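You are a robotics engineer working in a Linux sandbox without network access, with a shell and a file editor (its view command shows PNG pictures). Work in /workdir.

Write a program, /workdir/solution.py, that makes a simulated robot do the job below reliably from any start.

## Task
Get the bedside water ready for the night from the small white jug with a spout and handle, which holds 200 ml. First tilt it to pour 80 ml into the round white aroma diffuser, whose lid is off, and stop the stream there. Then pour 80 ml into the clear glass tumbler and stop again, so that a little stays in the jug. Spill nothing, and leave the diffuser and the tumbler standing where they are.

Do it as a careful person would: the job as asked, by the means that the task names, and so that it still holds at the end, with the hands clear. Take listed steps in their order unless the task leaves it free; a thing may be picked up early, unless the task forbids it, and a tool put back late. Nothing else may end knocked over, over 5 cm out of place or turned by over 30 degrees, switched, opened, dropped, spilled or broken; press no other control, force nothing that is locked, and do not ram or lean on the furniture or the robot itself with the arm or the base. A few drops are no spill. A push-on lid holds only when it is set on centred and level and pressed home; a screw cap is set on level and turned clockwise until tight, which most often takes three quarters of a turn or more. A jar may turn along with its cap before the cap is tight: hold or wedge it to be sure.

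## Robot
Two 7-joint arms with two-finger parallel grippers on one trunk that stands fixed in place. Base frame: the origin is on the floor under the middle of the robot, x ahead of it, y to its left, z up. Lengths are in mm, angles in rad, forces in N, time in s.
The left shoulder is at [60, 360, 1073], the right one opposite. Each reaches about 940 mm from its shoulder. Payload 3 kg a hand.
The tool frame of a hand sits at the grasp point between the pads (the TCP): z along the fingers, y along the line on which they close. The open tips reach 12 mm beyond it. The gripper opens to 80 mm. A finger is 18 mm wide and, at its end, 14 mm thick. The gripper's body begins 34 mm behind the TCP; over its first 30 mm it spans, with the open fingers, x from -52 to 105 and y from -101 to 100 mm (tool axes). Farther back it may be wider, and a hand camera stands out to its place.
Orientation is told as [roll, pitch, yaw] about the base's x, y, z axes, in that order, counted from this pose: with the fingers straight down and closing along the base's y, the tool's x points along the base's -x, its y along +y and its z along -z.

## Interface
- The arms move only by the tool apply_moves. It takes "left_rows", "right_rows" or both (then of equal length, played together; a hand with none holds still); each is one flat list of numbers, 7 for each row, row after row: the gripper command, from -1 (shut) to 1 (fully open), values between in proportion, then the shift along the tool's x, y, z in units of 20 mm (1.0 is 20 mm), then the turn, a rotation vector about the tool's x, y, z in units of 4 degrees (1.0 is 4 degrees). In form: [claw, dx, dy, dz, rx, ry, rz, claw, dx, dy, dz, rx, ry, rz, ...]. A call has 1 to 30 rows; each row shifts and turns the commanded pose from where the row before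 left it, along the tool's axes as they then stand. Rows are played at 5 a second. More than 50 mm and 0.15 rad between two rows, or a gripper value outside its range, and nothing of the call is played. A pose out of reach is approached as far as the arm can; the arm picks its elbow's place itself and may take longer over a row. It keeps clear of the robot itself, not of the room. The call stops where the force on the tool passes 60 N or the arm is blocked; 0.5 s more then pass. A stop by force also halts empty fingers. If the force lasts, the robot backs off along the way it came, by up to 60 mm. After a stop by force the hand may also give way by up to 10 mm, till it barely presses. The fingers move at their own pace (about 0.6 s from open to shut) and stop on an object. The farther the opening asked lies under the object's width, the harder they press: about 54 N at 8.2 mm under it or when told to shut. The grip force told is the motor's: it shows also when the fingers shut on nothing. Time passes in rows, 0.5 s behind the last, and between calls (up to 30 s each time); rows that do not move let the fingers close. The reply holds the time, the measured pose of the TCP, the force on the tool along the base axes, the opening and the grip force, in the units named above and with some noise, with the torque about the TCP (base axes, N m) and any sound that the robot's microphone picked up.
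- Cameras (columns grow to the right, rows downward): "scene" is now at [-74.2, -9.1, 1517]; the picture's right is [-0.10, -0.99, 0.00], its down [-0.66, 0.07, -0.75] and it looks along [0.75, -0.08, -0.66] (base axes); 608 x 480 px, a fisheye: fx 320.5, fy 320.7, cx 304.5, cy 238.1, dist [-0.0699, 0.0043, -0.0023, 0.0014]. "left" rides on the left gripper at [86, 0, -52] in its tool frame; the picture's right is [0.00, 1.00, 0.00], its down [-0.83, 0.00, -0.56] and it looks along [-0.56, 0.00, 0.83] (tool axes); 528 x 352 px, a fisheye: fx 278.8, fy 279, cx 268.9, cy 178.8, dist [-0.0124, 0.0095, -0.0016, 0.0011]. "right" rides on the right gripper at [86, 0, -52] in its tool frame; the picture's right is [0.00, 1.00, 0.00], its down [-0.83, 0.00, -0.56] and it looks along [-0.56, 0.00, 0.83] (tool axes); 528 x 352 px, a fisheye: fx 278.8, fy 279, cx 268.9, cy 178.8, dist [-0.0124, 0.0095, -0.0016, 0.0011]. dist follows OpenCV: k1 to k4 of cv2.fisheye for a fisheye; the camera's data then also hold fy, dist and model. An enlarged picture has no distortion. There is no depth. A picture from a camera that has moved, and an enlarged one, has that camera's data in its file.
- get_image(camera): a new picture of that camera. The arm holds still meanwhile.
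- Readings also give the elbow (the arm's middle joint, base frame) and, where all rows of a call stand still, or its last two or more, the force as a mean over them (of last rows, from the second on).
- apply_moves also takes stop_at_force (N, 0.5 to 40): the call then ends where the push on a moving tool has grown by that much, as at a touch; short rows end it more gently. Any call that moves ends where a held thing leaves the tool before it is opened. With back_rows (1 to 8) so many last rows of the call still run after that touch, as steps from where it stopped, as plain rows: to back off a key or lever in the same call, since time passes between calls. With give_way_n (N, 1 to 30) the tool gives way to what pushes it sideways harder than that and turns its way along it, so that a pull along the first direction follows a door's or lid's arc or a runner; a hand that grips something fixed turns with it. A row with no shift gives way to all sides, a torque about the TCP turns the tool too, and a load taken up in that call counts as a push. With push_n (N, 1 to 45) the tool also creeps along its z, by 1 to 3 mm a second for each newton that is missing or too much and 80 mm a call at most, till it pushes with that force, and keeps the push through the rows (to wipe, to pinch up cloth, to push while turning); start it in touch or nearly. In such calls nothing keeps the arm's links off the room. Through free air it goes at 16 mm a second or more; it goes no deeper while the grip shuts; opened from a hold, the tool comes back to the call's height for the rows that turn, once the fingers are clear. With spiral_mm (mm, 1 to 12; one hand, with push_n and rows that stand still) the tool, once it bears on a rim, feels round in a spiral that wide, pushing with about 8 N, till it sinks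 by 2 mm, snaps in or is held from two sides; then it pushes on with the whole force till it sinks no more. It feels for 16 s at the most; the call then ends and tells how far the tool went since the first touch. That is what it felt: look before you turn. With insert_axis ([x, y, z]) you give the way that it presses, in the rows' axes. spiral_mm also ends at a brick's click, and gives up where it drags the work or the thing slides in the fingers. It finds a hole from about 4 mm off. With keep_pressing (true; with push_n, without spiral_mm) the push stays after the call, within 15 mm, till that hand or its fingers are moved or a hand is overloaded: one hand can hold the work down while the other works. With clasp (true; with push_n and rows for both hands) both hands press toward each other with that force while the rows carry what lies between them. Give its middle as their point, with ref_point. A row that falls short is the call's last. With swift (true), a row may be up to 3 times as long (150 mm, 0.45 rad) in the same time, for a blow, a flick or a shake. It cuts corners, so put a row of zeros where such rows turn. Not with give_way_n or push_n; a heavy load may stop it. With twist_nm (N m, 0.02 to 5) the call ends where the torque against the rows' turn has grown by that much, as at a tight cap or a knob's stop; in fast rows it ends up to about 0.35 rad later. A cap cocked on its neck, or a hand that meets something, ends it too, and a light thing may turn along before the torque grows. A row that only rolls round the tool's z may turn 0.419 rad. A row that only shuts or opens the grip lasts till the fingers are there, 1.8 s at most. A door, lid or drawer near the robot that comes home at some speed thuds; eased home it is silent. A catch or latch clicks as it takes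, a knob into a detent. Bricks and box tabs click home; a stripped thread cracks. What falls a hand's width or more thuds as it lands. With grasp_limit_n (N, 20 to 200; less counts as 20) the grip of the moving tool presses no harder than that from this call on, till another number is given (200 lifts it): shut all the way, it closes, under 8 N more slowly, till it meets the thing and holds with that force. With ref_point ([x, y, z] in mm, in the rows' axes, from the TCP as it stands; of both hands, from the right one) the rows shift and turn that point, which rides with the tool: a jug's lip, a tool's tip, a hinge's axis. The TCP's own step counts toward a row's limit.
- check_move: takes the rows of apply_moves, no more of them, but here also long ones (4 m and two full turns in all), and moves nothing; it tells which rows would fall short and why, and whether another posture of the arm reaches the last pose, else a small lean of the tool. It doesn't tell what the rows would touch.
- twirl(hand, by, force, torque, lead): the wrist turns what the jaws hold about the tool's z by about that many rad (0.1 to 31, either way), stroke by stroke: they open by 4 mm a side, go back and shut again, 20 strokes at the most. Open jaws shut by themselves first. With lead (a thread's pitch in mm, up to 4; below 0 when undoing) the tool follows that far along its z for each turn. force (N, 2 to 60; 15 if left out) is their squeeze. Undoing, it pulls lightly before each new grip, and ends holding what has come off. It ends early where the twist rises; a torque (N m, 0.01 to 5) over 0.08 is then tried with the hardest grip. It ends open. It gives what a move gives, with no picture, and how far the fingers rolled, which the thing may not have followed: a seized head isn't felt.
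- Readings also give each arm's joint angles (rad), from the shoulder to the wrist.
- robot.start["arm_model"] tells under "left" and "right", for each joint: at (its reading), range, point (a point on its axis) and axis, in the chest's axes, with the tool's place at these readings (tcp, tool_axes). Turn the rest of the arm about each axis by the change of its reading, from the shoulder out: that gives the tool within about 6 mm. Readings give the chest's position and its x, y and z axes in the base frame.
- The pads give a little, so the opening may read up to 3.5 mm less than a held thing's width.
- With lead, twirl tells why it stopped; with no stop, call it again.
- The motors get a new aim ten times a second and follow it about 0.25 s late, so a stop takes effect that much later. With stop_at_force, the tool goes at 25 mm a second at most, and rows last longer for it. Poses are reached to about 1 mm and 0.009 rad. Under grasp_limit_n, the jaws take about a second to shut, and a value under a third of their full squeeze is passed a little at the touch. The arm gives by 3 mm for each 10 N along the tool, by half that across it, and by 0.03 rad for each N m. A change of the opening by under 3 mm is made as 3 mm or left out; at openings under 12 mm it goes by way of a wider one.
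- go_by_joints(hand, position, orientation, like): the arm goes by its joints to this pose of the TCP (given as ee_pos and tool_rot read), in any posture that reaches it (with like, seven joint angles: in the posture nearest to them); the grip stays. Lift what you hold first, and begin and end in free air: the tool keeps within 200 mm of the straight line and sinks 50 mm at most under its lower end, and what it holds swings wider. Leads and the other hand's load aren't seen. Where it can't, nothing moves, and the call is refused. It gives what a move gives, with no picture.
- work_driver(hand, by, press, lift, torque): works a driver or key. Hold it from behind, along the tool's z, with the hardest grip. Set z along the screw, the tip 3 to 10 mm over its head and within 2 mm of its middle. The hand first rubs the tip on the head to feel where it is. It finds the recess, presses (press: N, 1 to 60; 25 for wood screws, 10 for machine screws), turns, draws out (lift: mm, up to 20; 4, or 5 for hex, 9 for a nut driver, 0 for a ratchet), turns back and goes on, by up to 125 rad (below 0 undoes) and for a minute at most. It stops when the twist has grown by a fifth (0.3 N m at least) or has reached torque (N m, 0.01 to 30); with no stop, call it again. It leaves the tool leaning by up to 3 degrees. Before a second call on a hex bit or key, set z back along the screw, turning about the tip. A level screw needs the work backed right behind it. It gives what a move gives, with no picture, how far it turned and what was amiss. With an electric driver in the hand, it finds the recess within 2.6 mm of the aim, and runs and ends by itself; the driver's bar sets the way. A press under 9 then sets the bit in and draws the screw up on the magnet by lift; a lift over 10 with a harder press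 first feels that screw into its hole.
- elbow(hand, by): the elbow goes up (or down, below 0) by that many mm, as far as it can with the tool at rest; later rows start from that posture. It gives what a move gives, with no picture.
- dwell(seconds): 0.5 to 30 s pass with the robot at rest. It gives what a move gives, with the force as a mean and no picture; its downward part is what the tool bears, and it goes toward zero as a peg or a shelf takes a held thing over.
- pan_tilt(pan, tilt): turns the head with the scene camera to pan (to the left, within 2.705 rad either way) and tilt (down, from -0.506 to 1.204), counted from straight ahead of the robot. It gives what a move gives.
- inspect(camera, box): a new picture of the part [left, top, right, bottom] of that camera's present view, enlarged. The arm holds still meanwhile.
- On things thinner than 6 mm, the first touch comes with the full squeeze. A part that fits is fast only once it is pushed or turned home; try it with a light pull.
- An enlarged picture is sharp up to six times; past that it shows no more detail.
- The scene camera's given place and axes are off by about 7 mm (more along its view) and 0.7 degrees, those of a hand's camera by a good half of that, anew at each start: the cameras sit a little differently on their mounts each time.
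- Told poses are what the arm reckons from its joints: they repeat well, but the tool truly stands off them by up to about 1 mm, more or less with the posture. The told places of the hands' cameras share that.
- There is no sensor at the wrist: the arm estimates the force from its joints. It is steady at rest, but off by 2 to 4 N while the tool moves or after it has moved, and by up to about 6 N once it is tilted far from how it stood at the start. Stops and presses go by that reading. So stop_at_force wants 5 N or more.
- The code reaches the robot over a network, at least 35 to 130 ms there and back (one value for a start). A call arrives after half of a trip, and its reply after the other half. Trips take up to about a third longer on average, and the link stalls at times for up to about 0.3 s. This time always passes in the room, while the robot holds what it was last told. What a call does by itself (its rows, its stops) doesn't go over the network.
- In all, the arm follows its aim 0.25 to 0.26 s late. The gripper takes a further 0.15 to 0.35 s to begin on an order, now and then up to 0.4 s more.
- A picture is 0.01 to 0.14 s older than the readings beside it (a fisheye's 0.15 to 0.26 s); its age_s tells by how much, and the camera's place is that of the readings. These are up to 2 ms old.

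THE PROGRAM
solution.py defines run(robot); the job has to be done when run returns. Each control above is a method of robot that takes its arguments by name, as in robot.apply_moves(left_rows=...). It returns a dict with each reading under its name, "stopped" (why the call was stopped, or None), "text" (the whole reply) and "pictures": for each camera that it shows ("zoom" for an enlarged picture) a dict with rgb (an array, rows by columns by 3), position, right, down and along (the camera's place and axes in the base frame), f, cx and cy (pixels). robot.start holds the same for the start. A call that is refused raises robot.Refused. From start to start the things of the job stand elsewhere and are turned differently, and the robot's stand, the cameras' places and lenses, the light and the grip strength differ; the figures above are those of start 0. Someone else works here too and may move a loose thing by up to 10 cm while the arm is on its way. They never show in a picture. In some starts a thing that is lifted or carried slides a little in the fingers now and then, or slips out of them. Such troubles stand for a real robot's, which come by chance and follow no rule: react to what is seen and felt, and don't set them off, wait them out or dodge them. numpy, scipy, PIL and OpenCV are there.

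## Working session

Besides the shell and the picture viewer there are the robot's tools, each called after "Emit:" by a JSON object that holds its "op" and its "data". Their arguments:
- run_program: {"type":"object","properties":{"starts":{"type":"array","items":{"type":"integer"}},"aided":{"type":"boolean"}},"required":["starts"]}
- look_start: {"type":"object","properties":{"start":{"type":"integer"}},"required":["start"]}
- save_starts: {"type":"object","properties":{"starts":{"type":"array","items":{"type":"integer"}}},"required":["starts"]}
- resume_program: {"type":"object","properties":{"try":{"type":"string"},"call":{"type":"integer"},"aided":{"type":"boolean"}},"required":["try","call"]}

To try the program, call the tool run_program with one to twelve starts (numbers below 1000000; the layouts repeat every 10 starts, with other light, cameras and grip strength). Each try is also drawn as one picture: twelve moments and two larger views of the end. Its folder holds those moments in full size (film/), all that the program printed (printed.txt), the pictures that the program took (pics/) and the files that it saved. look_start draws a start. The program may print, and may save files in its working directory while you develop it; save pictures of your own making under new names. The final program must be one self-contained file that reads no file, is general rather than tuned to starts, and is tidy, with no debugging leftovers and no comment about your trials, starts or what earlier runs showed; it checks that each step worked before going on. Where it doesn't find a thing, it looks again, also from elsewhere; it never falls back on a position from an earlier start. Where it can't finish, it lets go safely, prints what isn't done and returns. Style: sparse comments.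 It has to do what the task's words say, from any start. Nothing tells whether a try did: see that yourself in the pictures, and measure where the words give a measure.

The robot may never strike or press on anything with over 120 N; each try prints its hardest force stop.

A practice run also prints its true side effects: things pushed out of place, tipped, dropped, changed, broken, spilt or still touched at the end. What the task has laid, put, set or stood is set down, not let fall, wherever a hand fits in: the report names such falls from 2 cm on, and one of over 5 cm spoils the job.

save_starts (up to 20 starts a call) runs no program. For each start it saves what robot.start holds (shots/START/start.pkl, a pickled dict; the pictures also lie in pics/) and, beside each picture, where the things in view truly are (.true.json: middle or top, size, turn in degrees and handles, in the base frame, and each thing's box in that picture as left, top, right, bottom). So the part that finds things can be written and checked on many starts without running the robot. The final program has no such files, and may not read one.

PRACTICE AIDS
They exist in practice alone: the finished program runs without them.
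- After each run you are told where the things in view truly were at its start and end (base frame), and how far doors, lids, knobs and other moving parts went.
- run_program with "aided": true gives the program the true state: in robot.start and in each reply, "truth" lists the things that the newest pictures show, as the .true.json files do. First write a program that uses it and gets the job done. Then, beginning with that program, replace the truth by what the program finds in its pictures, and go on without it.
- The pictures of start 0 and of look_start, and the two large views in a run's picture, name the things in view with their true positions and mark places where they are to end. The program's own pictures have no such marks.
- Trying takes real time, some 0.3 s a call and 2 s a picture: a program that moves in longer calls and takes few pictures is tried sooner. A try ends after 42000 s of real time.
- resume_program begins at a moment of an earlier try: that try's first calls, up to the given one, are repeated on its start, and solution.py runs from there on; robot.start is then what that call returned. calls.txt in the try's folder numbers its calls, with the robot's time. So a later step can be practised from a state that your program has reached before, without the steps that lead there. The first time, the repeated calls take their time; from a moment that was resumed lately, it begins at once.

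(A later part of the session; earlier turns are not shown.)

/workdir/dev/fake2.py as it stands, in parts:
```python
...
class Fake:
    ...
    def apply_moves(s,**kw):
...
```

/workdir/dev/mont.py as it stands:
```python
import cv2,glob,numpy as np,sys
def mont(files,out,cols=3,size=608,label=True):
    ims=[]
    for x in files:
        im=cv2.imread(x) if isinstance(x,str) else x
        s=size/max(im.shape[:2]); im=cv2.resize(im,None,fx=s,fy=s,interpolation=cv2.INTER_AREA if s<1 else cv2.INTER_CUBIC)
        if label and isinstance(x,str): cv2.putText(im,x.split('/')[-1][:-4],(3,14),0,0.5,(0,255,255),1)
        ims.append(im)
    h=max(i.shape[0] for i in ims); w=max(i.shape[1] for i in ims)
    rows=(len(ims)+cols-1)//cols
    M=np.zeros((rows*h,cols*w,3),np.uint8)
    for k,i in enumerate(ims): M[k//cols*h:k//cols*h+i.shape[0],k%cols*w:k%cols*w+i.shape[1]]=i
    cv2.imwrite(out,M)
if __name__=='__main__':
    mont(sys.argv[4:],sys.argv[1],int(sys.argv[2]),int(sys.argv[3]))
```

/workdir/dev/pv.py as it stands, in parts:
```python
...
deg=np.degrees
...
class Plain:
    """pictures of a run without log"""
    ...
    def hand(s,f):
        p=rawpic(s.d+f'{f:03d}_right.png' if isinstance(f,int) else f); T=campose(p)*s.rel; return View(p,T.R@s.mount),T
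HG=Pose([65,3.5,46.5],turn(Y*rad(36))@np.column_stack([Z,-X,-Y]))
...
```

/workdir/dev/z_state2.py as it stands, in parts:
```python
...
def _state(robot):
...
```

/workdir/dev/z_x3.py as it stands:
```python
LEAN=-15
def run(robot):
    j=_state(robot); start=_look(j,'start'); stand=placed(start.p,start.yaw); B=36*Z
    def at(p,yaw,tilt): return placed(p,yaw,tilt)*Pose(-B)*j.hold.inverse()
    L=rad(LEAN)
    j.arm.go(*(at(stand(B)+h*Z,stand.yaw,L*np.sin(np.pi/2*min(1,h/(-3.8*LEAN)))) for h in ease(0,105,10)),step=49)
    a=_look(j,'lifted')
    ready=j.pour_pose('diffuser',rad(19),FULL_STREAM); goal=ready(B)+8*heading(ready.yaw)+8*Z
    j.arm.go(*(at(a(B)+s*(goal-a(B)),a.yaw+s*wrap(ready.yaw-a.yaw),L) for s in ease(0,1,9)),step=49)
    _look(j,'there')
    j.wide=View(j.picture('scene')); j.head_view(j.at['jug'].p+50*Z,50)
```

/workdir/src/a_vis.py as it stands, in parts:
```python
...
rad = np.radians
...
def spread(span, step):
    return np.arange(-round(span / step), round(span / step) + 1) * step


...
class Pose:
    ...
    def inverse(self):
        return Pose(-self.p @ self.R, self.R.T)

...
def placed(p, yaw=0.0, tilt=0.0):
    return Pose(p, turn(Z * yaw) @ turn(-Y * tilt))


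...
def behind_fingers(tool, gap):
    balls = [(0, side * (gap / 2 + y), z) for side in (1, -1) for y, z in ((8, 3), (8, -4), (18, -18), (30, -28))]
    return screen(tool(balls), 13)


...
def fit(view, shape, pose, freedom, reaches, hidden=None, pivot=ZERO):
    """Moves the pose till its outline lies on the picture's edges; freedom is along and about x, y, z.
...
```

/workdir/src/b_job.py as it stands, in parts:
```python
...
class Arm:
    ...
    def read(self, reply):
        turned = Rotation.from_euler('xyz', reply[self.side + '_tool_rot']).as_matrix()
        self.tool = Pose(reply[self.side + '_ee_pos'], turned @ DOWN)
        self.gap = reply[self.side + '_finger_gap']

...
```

Emit:
{"op": "resume_program", "data": {"try": "022_start47", "call": 29, "aided": true}}

```text
start 47: the program ran to its end; ended at 61 s after 8 calls; force stops 0; side effects: milk jug is still touched; picture: runs/030_start47/film.png
truly, at the start (base frame, mm): milk jug middle [483.0, -121.0, 542.0], turned 45.0 degrees; aroma diffuser middle [663.0, -160.0, 568.0], turned -135.0 degrees; tumbler middle [438.0, -8.0, 538.0], turned 129.0 degrees; fan head middle [625.0, 32.0, 714.0], turned to -0.0 degrees (shut 0.0, open 25.0); fan rotor middle [638.0, 19.0, 714.0], turned to -0.0 degrees (shut 0.0, open 360.0); desk fan plug middle [635.0, 221.0, 583.0], turned -45.0 degrees; desk fan middle [569.0, 71.0, 581.0], turned 45.0 degrees; fan off button middle [513.0, 85.0, 515.0], slid to -0.0 (shut 0.0, open 3.0); fan low button middle [516.0, 60.0, 515.0], slid to -0.0 (shut 0.0, open 3.0); fan high button middle [523.0, 39.0, 515.0], slid to -0.0 (shut 0.0, open 3.0); desk fan cord middle [599.0, 196.0, 509.0]; diffuser lid middle [711.0, 49.0, 512.0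], turned -135.0 degrees; parcel scale tare button middle [633.0, -252.0, 516.0], slid to -0.0 (shut 0.0, open 3.0)
truly, at the end (base frame, mm): milk jug middle [561.0, -177.0, 676.0], turned -160.0 degrees; aroma diffuser middle [663.0, -160.0, 568.0], turned -135.0 degrees; tumbler middle [438.0, -8.0, 538.0], turned 129.0 degrees; aroma diffuser power button middle [624.0, -108.0, 568.0], slid to -0.0 (shut 0.0, open 3.0); parcel scale tare button middle [633.0, -252.0, 516.0], slid to -0.0 (shut 0.0, open 3.0); parcel scale middle [645.0, -175.0, 508.0], turned -121.0 degrees; fan rotor middle [638.0, 19.0, 714.0], turned to -0.0 degrees (shut 0.0, open 360.0); fan head middle [625.0, 32.0, 714.0], turned to -0.0 degrees (shut 0.0, open 25.0); top bedside drawer middle [541.0, -134.0, 375.0], slid to 33.0 (shut 0.0, open 292.0); jar candle middle [795.0, -132.0, 540.0], turned -135.0 degrees; desk fan middle [569.0, 71.0, 581.0], turned 45.0 degrees; diffuser lid middle [711.0, 49.0, 512.0], turned -135.0 degrees; desk fan cord middle [599.0, 196.0, 509.0]; desk fan plug middle [635.0, 221.0, 583.0], turned -45.0 degrees; middle bedside drawer middle [567.0, -108.0, 231.0], slid to 0.0 (shut 0.0, open 292.0)
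truly, parts that move: fan head turns from 0 (shut) to 25 (open) degrees: -0 at the start, -0 to -0 on the way, -0 at the end; fan rotor turns from 0 (shut) to 360 (open) degrees: -0 at the start, -0 to -0 on the way, -0 at the end; fan off button slides from 0 (shut) to 3 (open) mm: -0 at the start, -0 to -0 on the way, -0 at the end; fan low button slides from 0 (shut) to 3 (open) mm: -0 at the start, -0 to -0 on the way, -0 at the end; fan high button slides from 0 (shut) to 3 (open) mm: -0 at the start, -0 to -0 on the way, -0 at the end; parcel scale tare button slides from 0 (shut) to 3 (open) mm: -0 at the start, -0 to -0 on the way, -0 at the end; top bedside drawer slides from 0 (shut) to 292 (open) mm: 33 at the start, 33 to 33 on the way, 33 at the end; middle bedside drawer slides from 0 (shut) to 292 (open) mm: 0 at the start, 0 to 0 on the way, 0 at the end
start q 0.98 tilt -1.1 seat [63.5  4.2 47.9] rot [-0.6 -1.1  0.6] gap 8.4 true [446.0, -174.0, 542.0] 1 -180.0
lifted q 0.99 tilt -13.7 seat [63.   3.2 47.1] rot [-0.3  0.4 -0. ] gap 8.4 true [444.0, -174.0, 641.0] 14 180.0
there q 0.99 tilt -9.0 seat [59.7  4.7 41.3] rot [-5.5  5.7 -7.1] gap 9.2 true [561.0, -177.0, 676.0] 11 -160.0
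```

Emit:
{"op": "resume_program", "data": {"try": "022_start44", "call": 29, "aided": true}}

```text
start 44: the program ran to its end; ended at 58 s after 8 calls; force stops 0; side effects: milk jug is still touched; picture: runs/031_start44/film.png
truly, at the start (base frame, mm): milk jug middle [452.0, -38.0, 551.0], turned -125.0 degrees; aroma diffuser middle [638.0, -62.0, 577.0], turned -134.0 degrees; tumbler middle [347.0, 34.0, 547.0], turned 46.0 degrees; fan head middle [597.0, 129.0, 723.0], turned to -0.0 degrees (shut 0.0, open 25.0); fan rotor middle [610.0, 116.0, 723.0], turned to -0.0 degrees (shut 0.0, open 360.0); desk fan plug middle [604.0, 319.0, 592.0], turned -44.0 degrees; desk fan middle [541.0, 167.0, 590.0], turned 46.0 degrees; fan off button middle [484.0, 180.0, 524.0], slid to -0.0 (shut 0.0, open 3.0); fan low button middle [488.0, 155.0, 524.0], slid to -0.0 (shut 0.0, open 3.0); desk fan cord middle [568.0, 293.0, 518.0]; fan high button middle [495.0, 134.0, 524.0], slid to -0.0 (shut 0.0, open 3.0); diffuser lid middle [682.0, 148.0, 521.0], turned -134.0 degrees; parcel scale tare button middle [610.0, -155.0, 525.0], slid to -0.0 (shut 0.0, open 3.0); parcel scale middle [620.0, -77.0, 517.0], turned -120.0 degrees
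truly, at the end (base frame, mm): milk jug middle [542.0, -87.0, 687.0], turned -167.0 degrees; aroma diffuser middle [638.0, -62.0, 577.0], turned -134.0 degrees; tumbler middle [347.0, 34.0, 547.0], turned 46.0 degrees; aroma diffuser power button middle [599.0, -10.0, 577.0], slid to -0.0 (shut 0.0, open 3.0); parcel scale tare button middle [610.0, -155.0, 525.0], slid to -0.0 (shut 0.0, open 3.0); parcel scale middle [620.0, -77.0, 517.0], turned -120.0 degrees; fan rotor middle [610.0, 116.0, 723.0], turned to -0.0 degrees (shut 0.0, open 360.0); fan head middle [597.0, 129.0, 723.0], turned to -0.0 degrees (shut 0.0, open 25.0); fan high button middle [495.0, 134.0, 524.0], slid to -0.0 (shut 0.0, open 3.0); top bedside drawer middle [539.0, -15.0, 384.0], slid to 0.0 (shut 0.0, open 292.0); jar candle middle [770.0, -32.0, 549.0], turned -134.0 degrees; desk fan middle [541.0, 167.0, 590.0], turned 46.0 degrees; diffuser lid middle [682.0, 148.0, 521.0], turned -134.0 degrees; desk fan cord middle [568.0, 293.0, 518.0]; desk fan plug middle [604.0, 319.0, 592.0], turned -44.0 degrees; middle bedside drawer middle [541.0, -12.0, 240.0], slid to 0.0 (shut 0.0, open 292.0)
truly, parts that move: fan head turns from 0 (shut) to 25 (open) degrees: -0 at the start, -0 to -0 on the way, -0 at the end; fan rotor turns from 0 (shut) to 360 (open) degrees: -0 at the start, -0 to -0 on the way, -0 at the end; fan off button slides from 0 (shut) to 3 (open) mm: -0 at the start, -0 to -0 on the way, -0 at the end; fan low button slides from 0 (shut) to 3 (open) mm: -0 at the start, -0 to -0 on the way, -0 at the end; fan high button slides from 0 (shut) to 3 (open) mm: -0 at the start, -0 to -0 on the way, -0 at the end; parcel scale tare button slides from 0 (shut) to 3 (open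) mm: -0 at the start, -0 to -0 on the way, -0 at the end; top bedside drawer slides from 0 (shut) to 292 (open) mm: 0 at the start, 0 to 0 on the way, 0 at the end; middle bedside drawer slides from 0 (shut) to 292 (open) mm: 0 at the start, 0 to 0 on the way, 0 at the end
start q 0.87 tilt -0.3 seat [64.1  3.8 47.1] rot [-0.2 -0.5 -0.2] gap 7.9 true [421.0, -81.0, 551.0] 0 -179.0
lifted q 0.97 tilt -12.1 seat [62.9  4.4 44.6] rot [-0.4  2.1 -0.7] gap 8.5 true [417.0, -81.0, 651.0] 12 -178.0
there q 0.98 tilt -17.0 seat [63.9  3.7 46.7] rot [-2.6  0.7 -0.3] gap 8.2 true [542.0, -87.0, 686.0] 17 -167.0
```

Emit:
{"op": "resume_program", "data": {"try": "022_start40", "call": 29, "aided": true}}

```text
start 40: the program ran to its end; ended at 61 s after 8 calls; force stops 0; side effects: milk jug is still touched; picture: runs/032_start40/film.png
truly, at the start (base frame, mm): milk jug middle [459.0, -158.0, 550.0], turned 40.0 degrees; aroma diffuser middle [634.0, -213.0, 576.0], turned -140.0 degrees; tumbler middle [390.0, -72.0, 546.0], turned 136.0 degrees; fan head middle [614.0, -18.0, 722.0], turned to -0.0 degrees (shut 0.0, open 25.0); fan rotor middle [626.0, -32.0, 722.0], turned to -0.0 degrees (shut 0.0, open 360.0); desk fan plug middle [642.0, 169.0, 590.0], turned -50.0 degrees; desk fan middle [563.0, 25.0, 589.0], turned 40.0 degrees; fan off button middle [508.0, 45.0, 523.0], slid to -0.0 (shut 0.0, open 3.0); desk fan cord middle [604.0, 147.0, 517.0]; fan high button middle [514.0, -2.0, 523.0], slid to -0.0 (shut 0.0, open 3.0); aroma diffuser power button middle [601.0, -157.0, 576.0], slid to -0.0 (shut 0.0, open 3.0); diffuser lid middle [701.0, -9.0, 520.0], turned -140.0 degrees; parcel scale tare button middle [596.0, -302.0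, 524.0], slid to -0.0 (shut 0.0, open 3.0)
truly, at the end (base frame, mm): milk jug middle [536.0, -225.0, 685.0], turned -172.0 degrees; aroma diffuser middle [634.0, -213.0, 576.0], turned -140.0 degrees; tumbler middle [390.0, -72.0, 546.0], turned 136.0 degrees; aroma diffuser power button middle [601.0, -157.0, 576.0], slid to -0.0 (shut 0.0, open 3.0); parcel scale tare button middle [596.0, -302.0, 524.0], slid to -0.0 (shut 0.0, open 3.0); parcel scale middle [615.0, -226.0, 516.0], turned -126.0 degrees; fan rotor middle [626.0, -32.0, 722.0], turned to -0.0 degrees (shut 0.0, open 360.0); fan head middle [614.0, -18.0, 722.0], turned to -0.0 degrees (shut 0.0, open 25.0); fan high button middle [514.0, -2.0, 523.0], slid to -0.0 (shut 0.0, open 3.0); top bedside drawer middle [509.0, -181.0, 383.0], slid to 41.3 (shut 0.0, open 292.0); jar candle middle [769.0, -197.0, 548.0], turned -140.0 degrees; desk fan middle [563.0, 25.0, 589.0], turned 40.0 degrees; diffuser lid middle [701.0, -9.0, 520.0], turned -140.0 degrees; desk fan cord middle [604.0, 147.0, 517.0]; desk fan plug middle [642.0, 169.0, 590.0], turned -50.0 degrees; middle bedside drawer middle [543.0, -153.0, 239.0], slid to 0.0 (shut 0.0, open 292.0)
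truly, parts that move: fan head turns from 0 (shut) to 25 (open) degrees: -0 at the start, -0 to -0 on the way, -0 at the end; fan rotor turns from 0 (shut) to 360 (open) degrees: -0 at the start, -0 to -0 on the way, -0 at the end; fan off button slides from 0 (shut) to 3 (open) mm: -0 at the start, -0 to -0 on the way, -0 at the end; fan high button slides from 0 (shut) to 3 (open) mm: -0 at the start, -0 to -0 on the way, -0 at the end; aroma diffuser power button slides from 0 (shut) to 3 (open) mm: -0 at the start, -0 to -0 on the way, -0 at the end; parcel scale tare button slides from 0 (shut) to 3 (open) mm: -0 at the start, -0 to -0 on the way, -0 at the end; top bedside drawer slides from 0 (shut) to 292 (open) mm: 41.3 at the start, 41.3 to 41.3 on the way, 41.3 at the end; middle bedside drawer slides from 0 (shut) to 292 (open) mm: 0 at the start, 0 to 0 on the way, 0 at the end
start q 0.93 tilt -1.8 seat [65.2  4.7 48.5] rot [-0.2 -2.5  0.8] gap 8.4 true [415.0, -210.0, 550.0] 1 174.0
lifted q 0.9 tilt -8.6 seat [61.1  6.  43. ] rot [-2.9  3.9 -4.9] gap 9.1 true [409.0, -204.0, 651.0] 10 180.0
there q 0.96 tilt -14.5 seat [59.9  3.8 42.3] rot [-5.1  4.9 -5.9] gap 9.1 true [536.0, -225.0, 685.0] 16 -172.0
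```

```bash
cd /workdir && python dev/mont.py /tmp/m.png 3 600 runs/03[012]_*/pics/*_zoom.png
```

```text
(no output)
```

View /tmp/m.png

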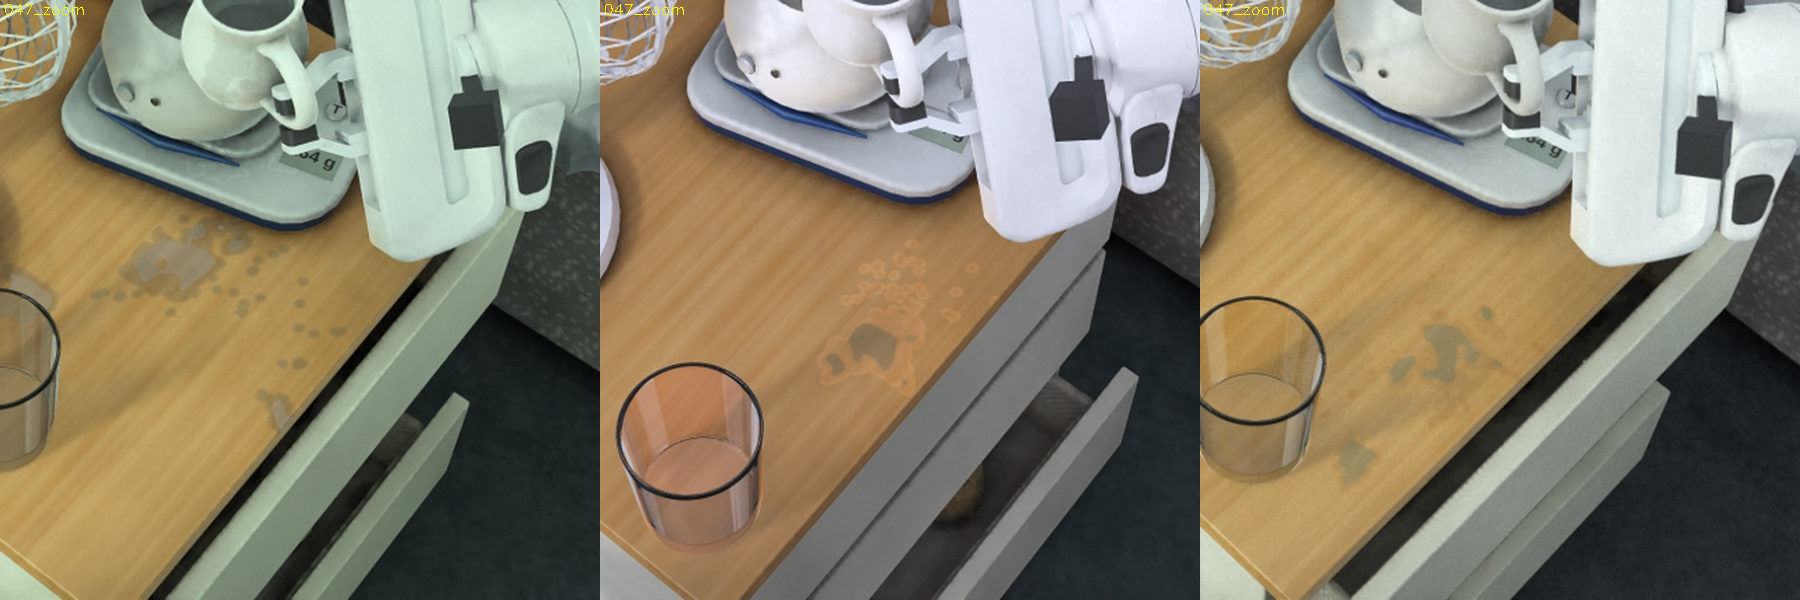

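```bash
cd /workdir && python - <<'E'
s=open('dev/z_x3.py').read()
s=s.replace("    j=_state(robot); start","    j=_state(robot)\n    if LIMIT: print(robot.apply_moves(right_rows=[-1,0,0,0,0,0,0]*3,grasp_limit_n=LIMIT)['right_grip_force'],robot.start.get('right_grip_force'))\n    start").replace("LEAN=-15","LEAN=-15; LIMIT=25")
open('dev/z_x3.py','w').write(s)
E
cat src/a_vis.py src/b_job.py dev/z_state2.py dev/z_x3.py > solution.py
```

```text
(no output)
```

Emit:
{"op": "resume_program", "data": {"try": "022_start47", "call": 29, "aided": true}}

```text
start 47: the program ran to its end; ended at 63 s after 9 calls; force stops 0; side effects: milk jug is still touched; something was spilt; picture: runs/033_start47/film.png
truly, at the start (base frame, mm): milk jug middle [483.0, -121.0, 542.0], turned 45.0 degrees; aroma diffuser middle [663.0, -160.0, 568.0], turned -135.0 degrees; tumbler middle [438.0, -8.0, 538.0], turned 129.0 degrees; fan head middle [625.0, 32.0, 714.0], turned to -0.0 degrees (shut 0.0, open 25.0); fan rotor middle [638.0, 19.0, 714.0], turned to -0.0 degrees (shut 0.0, open 360.0); desk fan plug middle [635.0, 221.0, 583.0], turned -45.0 degrees; desk fan middle [569.0, 71.0, 581.0], turned 45.0 degrees; fan off button middle [513.0, 85.0, 515.0], slid to -0.0 (shut 0.0, open 3.0); fan low button middle [516.0, 60.0, 515.0], slid to -0.0 (shut 0.0, open 3.0); fan high button middle [523.0, 39.0, 515.0], slid to -0.0 (shut 0.0, open 3.0); desk fan cord middle [599.0, 196.0, 509.0]; diffuser lid middle [711.0, 49.0, 512.0], turned -135.0 degrees; parcel scale tare button middle [633.0, -252.0, 516.0], slid to -0.0 (shut 0.0, open 3.0)
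truly, at the end (base frame, mm): milk jug middle [566.0, -179.0, 675.0], turned -163.0 degrees; aroma diffuser middle [663.0, -160.0, 568.0], turned -135.0 degrees; tumbler middle [438.0, -8.0, 538.0], turned 129.0 degrees; aroma diffuser power button middle [624.0, -108.0, 568.0], slid to -0.0 (shut 0.0, open 3.0); parcel scale tare button middle [633.0, -252.0, 516.0], slid to -0.0 (shut 0.0, open 3.0); parcel scale middle [645.0, -175.0, 508.0], turned -121.0 degrees; fan rotor middle [638.0, 19.0, 714.0], turned to -0.0 degrees (shut 0.0, open 360.0); fan head middle [625.0, 32.0, 714.0], turned to -0.0 degrees (shut 0.0, open 25.0); top bedside drawer middle [541.0, -134.0, 375.0], slid to 33.0 (shut 0.0, open 292.0); jar candle middle [795.0, -132.0, 540.0], turned -135.0 degrees; desk fan middle [569.0, 71.0, 581.0], turned 45.0 degrees; diffuser lid middle [711.0, 49.0, 512.0], turned -135.0 degrees; desk fan cord middle [599.0, 196.0, 509.0]; desk fan plug middle [635.0, 221.0, 583.0], turned -45.0 degrees; middle bedside drawer middle [567.0, -108.0, 231.0], slid to 0.0 (shut 0.0, open 292.0)
truly, parts that move: fan head turns from 0 (shut) to 25 (open) degrees: -0 at the start, -0 to -0 on the way, -0 at the end; fan rotor turns from 0 (shut) to 360 (open) degrees: -0 at the start, -0 to -0 on the way, -0 at the end; fan off button slides from 0 (shut) to 3 (open) mm: -0 at the start, -0 to -0 on the way, -0 at the end; fan low button slides from 0 (shut) to 3 (open) mm: -0 at the start, -0 to -0 on the way, -0 at the end; fan high button slides from 0 (shut) to 3 (open) mm: -0 at the start, -0 to -0 on the way, -0 at the end; parcel scale tare button slides from 0 (shut) to 3 (open) mm: -0 at the start, -0 to -0 on the way, -0 at the end; top bedside drawer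 slides from 0 (shut) to 292 (open) mm: 33 at the start, 33 to 33 on the way, 33 at the end; middle bedside drawer slides from 0 (shut) to 292 (open) mm: 0 at the start, 0 to 0 on the way, 0 at the end
29.3 28.8
start q 0.98 tilt -1.1 seat [63.6  4.2 47.9] rot [-0.6 -1.1  0.5] gap 8.4 true [446.0, -174.0, 542.0] 1 -180.0
lifted q 1.0 tilt -13.6 seat [62.9  3.2 47.1] rot [-0.4  0.3  0.1] gap 8.4 true [444.0, -175.0, 641.0] 14 180.0
there q 0.96 tilt -11.9 seat [62.8  4.1 45.7] rot [-8.5  3.4 -3.7] gap 9.0 true [566.0, -179.0, 675.0] 15 -163.0
```

Emit:
{"op": "resume_program", "data": {"try": "022_start44", "call": 29, "aided": true}}

```text
start 44: the program ran to its end; ended at 60 s after 9 calls; force stops 0; side effects: spilled 4 ml or g; milk jug is still touched; something was spilt; picture: runs/034_start44/film.png
truly, at the start (base frame, mm): milk jug middle [452.0, -38.0, 551.0], turned -125.0 degrees; aroma diffuser middle [638.0, -62.0, 577.0], turned -134.0 degrees; tumbler middle [347.0, 34.0, 547.0], turned 46.0 degrees; fan head middle [597.0, 129.0, 723.0], turned to -0.0 degrees (shut 0.0, open 25.0); fan rotor middle [610.0, 116.0, 723.0], turned to -0.0 degrees (shut 0.0, open 360.0); desk fan plug middle [604.0, 319.0, 592.0], turned -44.0 degrees; desk fan middle [541.0, 167.0, 590.0], turned 46.0 degrees; fan off button middle [484.0, 180.0, 524.0], slid to -0.0 (shut 0.0, open 3.0); fan low button middle [488.0, 155.0, 524.0], slid to -0.0 (shut 0.0, open 3.0); desk fan cord middle [568.0, 293.0, 518.0]; fan high button middle [495.0, 134.0, 524.0], slid to -0.0 (shut 0.0, open 3.0); diffuser lid middle [682.0, 148.0, 521.0], turned -134.0 degrees; parcel scale tare button middle [610.0, -155.0, 525.0], slid to -0.0 (shut 0.0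, open 3.0); parcel scale middle [620.0, -77.0, 517.0], turned -120.0 degrees
truly, at the end (base frame, mm): milk jug middle [539.0, -79.0, 691.0], turned -159.0 degrees; aroma diffuser middle [638.0, -62.0, 577.0], turned -134.0 degrees; tumbler middle [347.0, 34.0, 547.0], turned 46.0 degrees; aroma diffuser power button middle [599.0, -10.0, 577.0], slid to -0.0 (shut 0.0, open 3.0); parcel scale middle [620.0, -77.0, 517.0], turned -120.0 degrees; fan rotor middle [610.0, 116.0, 723.0], turned to -0.0 degrees (shut 0.0, open 360.0); fan head middle [597.0, 129.0, 723.0], turned to -0.0 degrees (shut 0.0, open 25.0); fan high button middle [495.0, 134.0, 524.0], slid to -0.0 (shut 0.0, open 3.0); top bedside drawer middle [539.0, -15.0, 384.0], slid to 0.0 (shut 0.0, open 292.0); jar candle middle [770.0, -32.0, 549.0], turned -134.0 degrees; desk fan middle [541.0, 167.0, 590.0], turned 46.0 degrees; diffuser lid middle [682.0, 148.0, 521.0], turned -134.0 degrees; desk fan cord middle [568.0, 293.0, 518.0]; desk fan plug middle [604.0, 319.0, 592.0], turned -44.0 degrees; middle bedside drawer middle [541.0, -12.0, 240.0], slid to 0.0 (shut 0.0, open 292.0)
truly, parts that move: fan head turns from 0 (shut) to 25 (open) degrees: -0 at the start, -0 to -0 on the way, -0 at the end; fan rotor turns from 0 (shut) to 360 (open) degrees: -0 at the start, -0 to -0 on the way, -0 at the end; fan off button slides from 0 (shut) to 3 (open) mm: -0 at the start, -0 to -0 on the way, -0 at the end; fan low button slides from 0 (shut) to 3 (open) mm: -0 at the start, -0 to -0 on the way, -0 at the end; fan high button slides from 0 (shut) to 3 (open) mm: -0 at the start, -0 to -0 on the way, -0 at the end; parcel scale tare button slides from 0 (shut) to 3 (open) mm: -0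 at the start, -0 to -0 on the way, -0 at the end; top bedside drawer slides from 0 (shut) to 292 (open) mm: 0 at the start, 0 to 0 on the way, 0 at the end; middle bedside drawer slides from 0 (shut) to 292 (open) mm: 0 at the start, 0 to 0 on the way, 0 at the end
25.3 58.0
start q 0.89 tilt -0.2 seat [64.2  3.9 47.1] rot [-0.1 -0.4 -0.2] gap 7.9 true [422.0, -81.0, 551.0] 0 -179.0
lifted q 0.81 tilt -4.3 seat [62.4  1.6 46.1] rot [-0.8 10.3  0.2] gap 12.8 true [422.0, -76.0, 643.0] 11 -172.0
there q 0.89 tilt -25.3 seat [65.1  3.8 47.6] rot [-7.3 -0.2 -5.9] gap 9.0 true [539.0, -79.0, 691.0] 27 -159.0
```

```bash
cd /workdir && python dev/mont.py /tmp/m.png 3 500 runs/03[34]_*/pics/*_zoom.png
```

```text
(no output)
```

View /tmp/m.png

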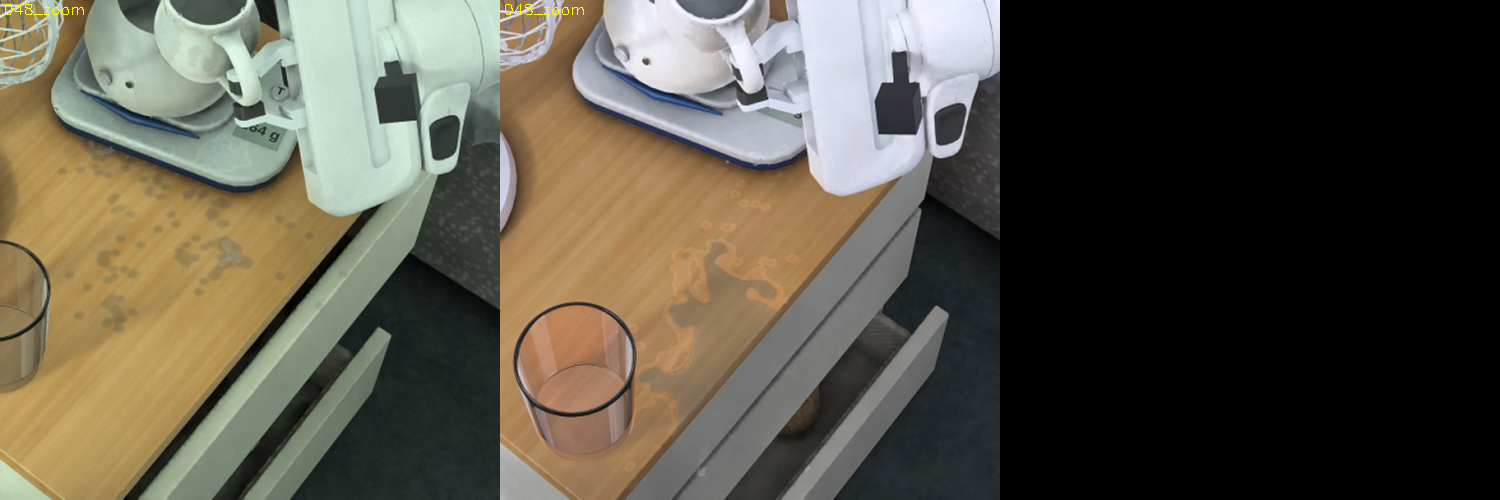

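```bash
cd /workdir && cat src/a_vis.py src/b_job.py > solution.py && cat dev/fake2.py | head -70; cat > dev/s5.py <<'E'
from pv import *
from itertools import product
def ref(v,T,hid):
    return max((fit(v,held_jug_shape,T*Pose([dx,0,0])*HG.inverse()*placed(HG.p,0,rad(sl))*Pose(-HG.p),[3,3,3,.1,.1,.1],(8,5,3,1.5,1,.7),hid,HG.p) for dx,sl in product((-4,0,4,8),(-5,0,5,10))),key=lambda r:r[1])
def stage(v,hid,last,sags,step,slides):
    seat=HG.p; t=time.time()
    fits=[fit(v,held_jug_shape,last*placed(seat+d*HG.R[:,0],0,s)*Pose(-seat),[3,3,3,.1,.1,.1],r,hid,HG.p) for s in rad(spread(sags,step)) for d in spread(slides,4) for r in ((2,1.5,1,.7),(8,5,3,1.5,.7))]
    j,q=max(fits,key=lambda f:f[1]-abs(f[0].tilt-last.tilt)); return f'q{q:.2f} t{deg(j.tilt):.1f} ({time.time()-t:.1f}s)'
cases=[('022_start40',None,36,38),('022_start46',None,36,38),('022_start47',None,38,40),('022_start48',None,37,39),('022_start44',None,36,38),('022_start41',None,41,44)]
for r,s in (('030',47),('031',44),('032',40),('033',47),('034',44)):
    fs=sorted(glob.glob(f'/workdir/runs/{r}_start{s}/pics/*_right.png'))[-3:]
    cases+=[(f'022_start{s}',r,fs[0],fs[1]),(f'022_start{s}',r,fs[0],fs[2])]
P={}
for d,r,a,b in cases:
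    R=P.setdefault(d,None) or Plain(d); P[d]=R
    v,T=R.hand(a); hold=T.inverse()*ref(v,T,behind_fingers(T,8.6))[0]
    v,T=R.hand(b); hid=behind_fingers(T,8.6); j,q=ref(v,T,hid); last=T*hold
    print(d,r,f'last {deg(last.tilt):.1f} ref q{q:.2f} t{deg(j.tilt):.1f}','| near',stage(v,hid,last,3,3,0),'| old',stage(v,hid,last,18,3,0),'| new',stage(v,hid,last,18,6,8),'| new3',stage(v,hid,last,15,3,8),flush=True)
E
cd dev && OMP_NUM_THREADS=1 python s5.py
```

```text
"""Kinematic stand-in with ideal perception, to exercise the program's logic."""
import sys,os,pickle,types
sys.path.insert(0,'/workdir/dev')
import numpy as np
from base import Chain,tool_rpy
def load(extra=''):
    m=types.ModuleType('sol'); exec(compile(open('/workdir/src/a_vis.py').read()+open('/workdir/src/b_job.py').read()+extra,'sol','exec'),m.__dict__); return m
class Fake:
    Refused=RuntimeError
    def __init__(s,m,n,events=()):
        import json,glob
        s.m=m; s.start=pickle.load(open(f'/workdir/shots/{n}/start.pkl','rb')); s.r={k:v for k,v in s.start.items() if k!='pictures'}
        T={t['name']:t for f in glob.glob(f'/workdir/shots/{n}/pics/*true.json') for t in json.load(open(f))['things']}
        L=pickle.load(open(f'/workdir/runs/014_start{20+n%10}/log.pkl','rb')); T={t['name']:t for t in L[0]['truth']}
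        tz=T['tumbler']['foot_top_z'][0]; a=m.rad(T['milk jug']['yaw']); P=lambda k:np.r_[T[k]['centre'][:2],tz]
        s.W={'jug':m.placed(P('milk jug')-19*m.heading(a),a),'diffuser':m.placed(P('aroma diffuser')),'tumbler':m.placed(P('tumbler'))}
        s.mid=m.placed(P('aroma diffuser'),m.rad(T['aroma diffuser']['yaw']+180))*m.Pose([29,104,0]); s.E=s.mid*m.Pose([-225,0,0])
        s.hold=None; s.water=200; s.got={'diffuser':0,'tumbler':0,'spill':0}; s.events=list(events); s.calls=0; s.path=[]
        s.chain=Chain(s.start,'right'); s.q=np.array(s.start['right_joint angles']); s.worst=0; s.qs=[]
        names={m.jug_shape:'jug',m.held_jug_shape:'jug',m.diffuser_shape:'diffuser',m.tumbler_shape:'tumbler'}
        def locate(view,shape,guesses,span,*a,**k):
            p=s.W[names[shape]]; m.best_fit([(p,.9)],0); return p if any(np.abs(g.p-p.p)[:2].max()<span+12 for g in guesses) else None
        m.locate=locate; m.find_top=lambda v,h:(s.mid,450); m.camera_offset=lambda x:np.zeros(3); m.fit=lambda *a:(s.W['jug'],.9)
        m.find_display=lambda *a:s.mid; m.read_display=lambda *a:264+round(s.got['diffuser']); m.tumbler_content=lambda *a:s.got['tumbler']; m.View.shows=lambda *a:True
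    def apply_moves(s,**kw):
        m=s.m; s.calls+=1
        for c,name,p,a in s.events:
            if c==s.calls: s.W[name]=s.E*m.placed([*p,0],m.rad(a))
        for h in('left','right'):
            if h+'_rows' in kw:
                rows=np.array(kw[h+'_rows']).reshape(-1,7); assert 1<=len(rows)<=30
                T=m.Pose(s.r[h+'_ee_pos'],m.Rotation.from_euler('xyz',s.r[h+'_tool_rot']).as_matrix()@m.DOWN); s.r=dict(s.r)
                for r in rows:
                    assert np.linalg.norm(r[1:4])*20<50 and np.linalg.norm(r[4:])*np.radians(4)<.15
                    T=T*m.Pose(r[1:4]*20,m.turn(r[4:]*m.rad(4)))
                    s.r['clock']+=max(.2,np.linalg.norm(r[1:4])*20/25 if 'stop_at_force' in kw else 0)
                    if h=='right':
                        s.q,e=s.chain.ik(T.p,T.R,s.q,6); s.worst=max(s.worst,e); s.qs.append(s.q); s.path.append((s.E.inverse()*T,s.E.inverse()*s.W['jug'],s.calls,s.r['right_finger_gap']))
                        if r[0]==-1:
                            if s.hold is None: s.hold=T.inverse()*s.W['jug']
                            s.W['jug']=T*s.hold; s.r['right_finger_gap']=61 if s.hold.inverse().p[0]<20 else 8.5
                            left=min(s.water,m.kept_at(s.W['jug'].tilt)); lip=s.W['jug'](m.LIP)
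                            k=[n for n in('diffuser','tumbler') if m.norm((lip-s.W[n].p)[:2])<25]+['spill']; s.got[k[0]]+=s.water-left; s.water=left
                        else: s.hold=None; s.r['right_finger_gap']=40+40*r[0]
                s.r[h+'_ee_pos']=list(T.p); s.r[h+'_tool_rot']=list(tool_rpy(T.R))
        s.r['clock']+=.6
        return s.r
    def pan_tilt(s,**k): return s.r
    def go_by_joints(s,**k): print('   posture',s.q.round(2)); return s.r
    def dwell(s,seconds): s.r['clock']+=seconds; return s.r
    def get_image(s,camera): return dict(pictures={camera:s.start['pictures'][camera]})
    def inspect(s,camera,box): return dict(pictures={'zoom':s.start['pictures'][camera]})
def go(n,events=(),extra=''):
    m=load(extra); f=Fake(m,n,events); j0=f.W['jug']; m.run(f); q=np.array(f.qs)
    print('  ->',n,{k:round(v) for k,v in f.got.items()},'t',round(f.r['clock']),'calls',f.calls,'ik',round(f.worst,1),'q7',q[:,6].min().round(2),q[:,6].max().round(2),'jug',np.round(f.W['jug'].p-j0.p),round(np.degrees(m.wrap(f.W['jug'].yaw-j0.yaw))))
    return f
if __name__=='__main__':
    os.makedirs('/tmp/f',exist_ok=True); os.chdir('/tmp/f')
    if os.path.exists('trace.txt'): os.remove('trace.txt')
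    go(0,extra=open('/workdir/dev/z_log.py').read())
    for n in (1,4,8): go(n)
    go(0,[(6,'jug',(175,20),80)]); go(1,[(6,'jug',(120,40),265)]); go(3,[(20,'tumbler',(60,130),0)])
022_start40 None last 0.3 ref q0.98 t4.5 | near q0.98 t3.9 (0.1s) | old q0.98 t3.9 (0.4s) | new q0.98 t3.9 (1.0s) | new3 q0.98 t3.9 (1.5s)
022_start46 None last 0.6 ref q0.99 t7.9 | near q0.60 t4.1 (0.1s) | old q0.60 t4.1 (0.4s) | new q0.99 t7.8 (1.0s) | new3 q0.99 t7.8 (1.5s)
022_start47 None last 19.0 ref q0.99 t25.6 | near q0.54 t21.5 (0.1s) | old q0.54 t21.5 (0.4s) | new q0.98 t25.0 (1.0s) | new3 q0.98 t25.0 (1.5s)
022_start48 None last 0.7 ref q0.97 t7.3 | near q0.75 t6.0 (0.1s) | old q0.75 t6.0 (0.4s) | new q0.98 t7.1 (1.0s) | new3 q0.99 t7.2 (1.5s)
022_start44 None last 0.4 ref q0.99 t0.6 | near q0.99 t0.6 (0.1s) | old q0.99 t0.6 (0.4s) | new q0.99 t0.6 (1.0s) | new3 q0.99 t0.6 (1.5s)
022_start41 None last 56.0 ref q0.97 t55.9 | near q0.97 t55.5 (0.1s) | old q0.97 t55.5 (0.3s) | new q0.98 t55.9 (0.9s) | new3 q0.98 t55.9 (1.5s)
022_start47 030 last -15.5 ref q0.99 t-13.7 | near q0.98 t-14.4 (0.1s) | old q0.98 t-14.5 (0.3s) | new q0.99 t-14.1 (0.9s) | new3 q1.00 t-14.1 (1.5s)
022_start47 030 last -16.4 ref q0.99 t-8.9 | near q0.64 t-11.9 (0.1s) | old q0.64 t-11.9 (0.3s) | new q1.00 t-9.1 (0.9s) | new3 q1.00 t-9.1 (1.4s)
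022_start44 031 last -15.2 ref q0.94 t-12.0 | near q0.93 t-12.2 (0.1s) | old q0.93 t-12.2 (0.3s) | new q0.96 t-11.9 (0.9s) | new3 q0.97 t-11.8 (1.4s)
022_start44 031 last -18.6 ref q0.99 t-17.0 | near q0.98 t-17.1 (0.1s) | old q0.98 t-17.1 (0.4s) | new q0.99 t-16.9 (0.9s) | new3 q0.99 t-16.9 (1.5s)
022_start40 032 last -15.1 ref q0.91 t-8.6 | near q0.69 t-11.4 (0.1s) | old q0.72 t-10.8 (0.4s) | new q0.94 t-8.8 (1.0s) | new3 q0.94 t-8.8 (1.6s)
022_start40 032 last -21.7 ref q0.97 t-14.5 | near q0.65 t-18.0 (0.1s) | old q0.72 t-17.6 (0.4s) | new q0.94 t-14.8 (1.0s) | new3 q0.94 t-14.8 (1.5s)
022_start47 033 last -14.6 ref q0.98 t-14.1 | near q0.99 t-14.0 (0.1s) | old q0.99 t-14.0 (0.3s) | new q0.99 t-14.0 (1.0s) | new3 q0.99 t-14.0 (1.6s)
022_start47 033 last -16.1 ref q0.95 t-11.5 | near q0.91 t-12.0 (0.1s) | old q0.91 t-12.0 (0.4s) | new q0.94 t-11.5 (1.0s) | new3 q0.94 t-11.5 (1.6s)
022_start44 034 last -15.0 ref q0.80 t-8.5 | near q0.76 t-8.1 (0.1s) | old q0.80 t-7.8 (0.3s) | new q0.84 t-9.8 (0.9s) | new3 q0.84 t-9.8 (1.5s)
022_start44 034 last -25.8 ref q0.80 t-22.7 | near q0.77 t-24.6 (0.1s) | old q0.77 t-24.6 (0.4s) | new q0.82 t-22.5 (1.0s) | new3 q0.82 t-22.5 (1.5s)
```

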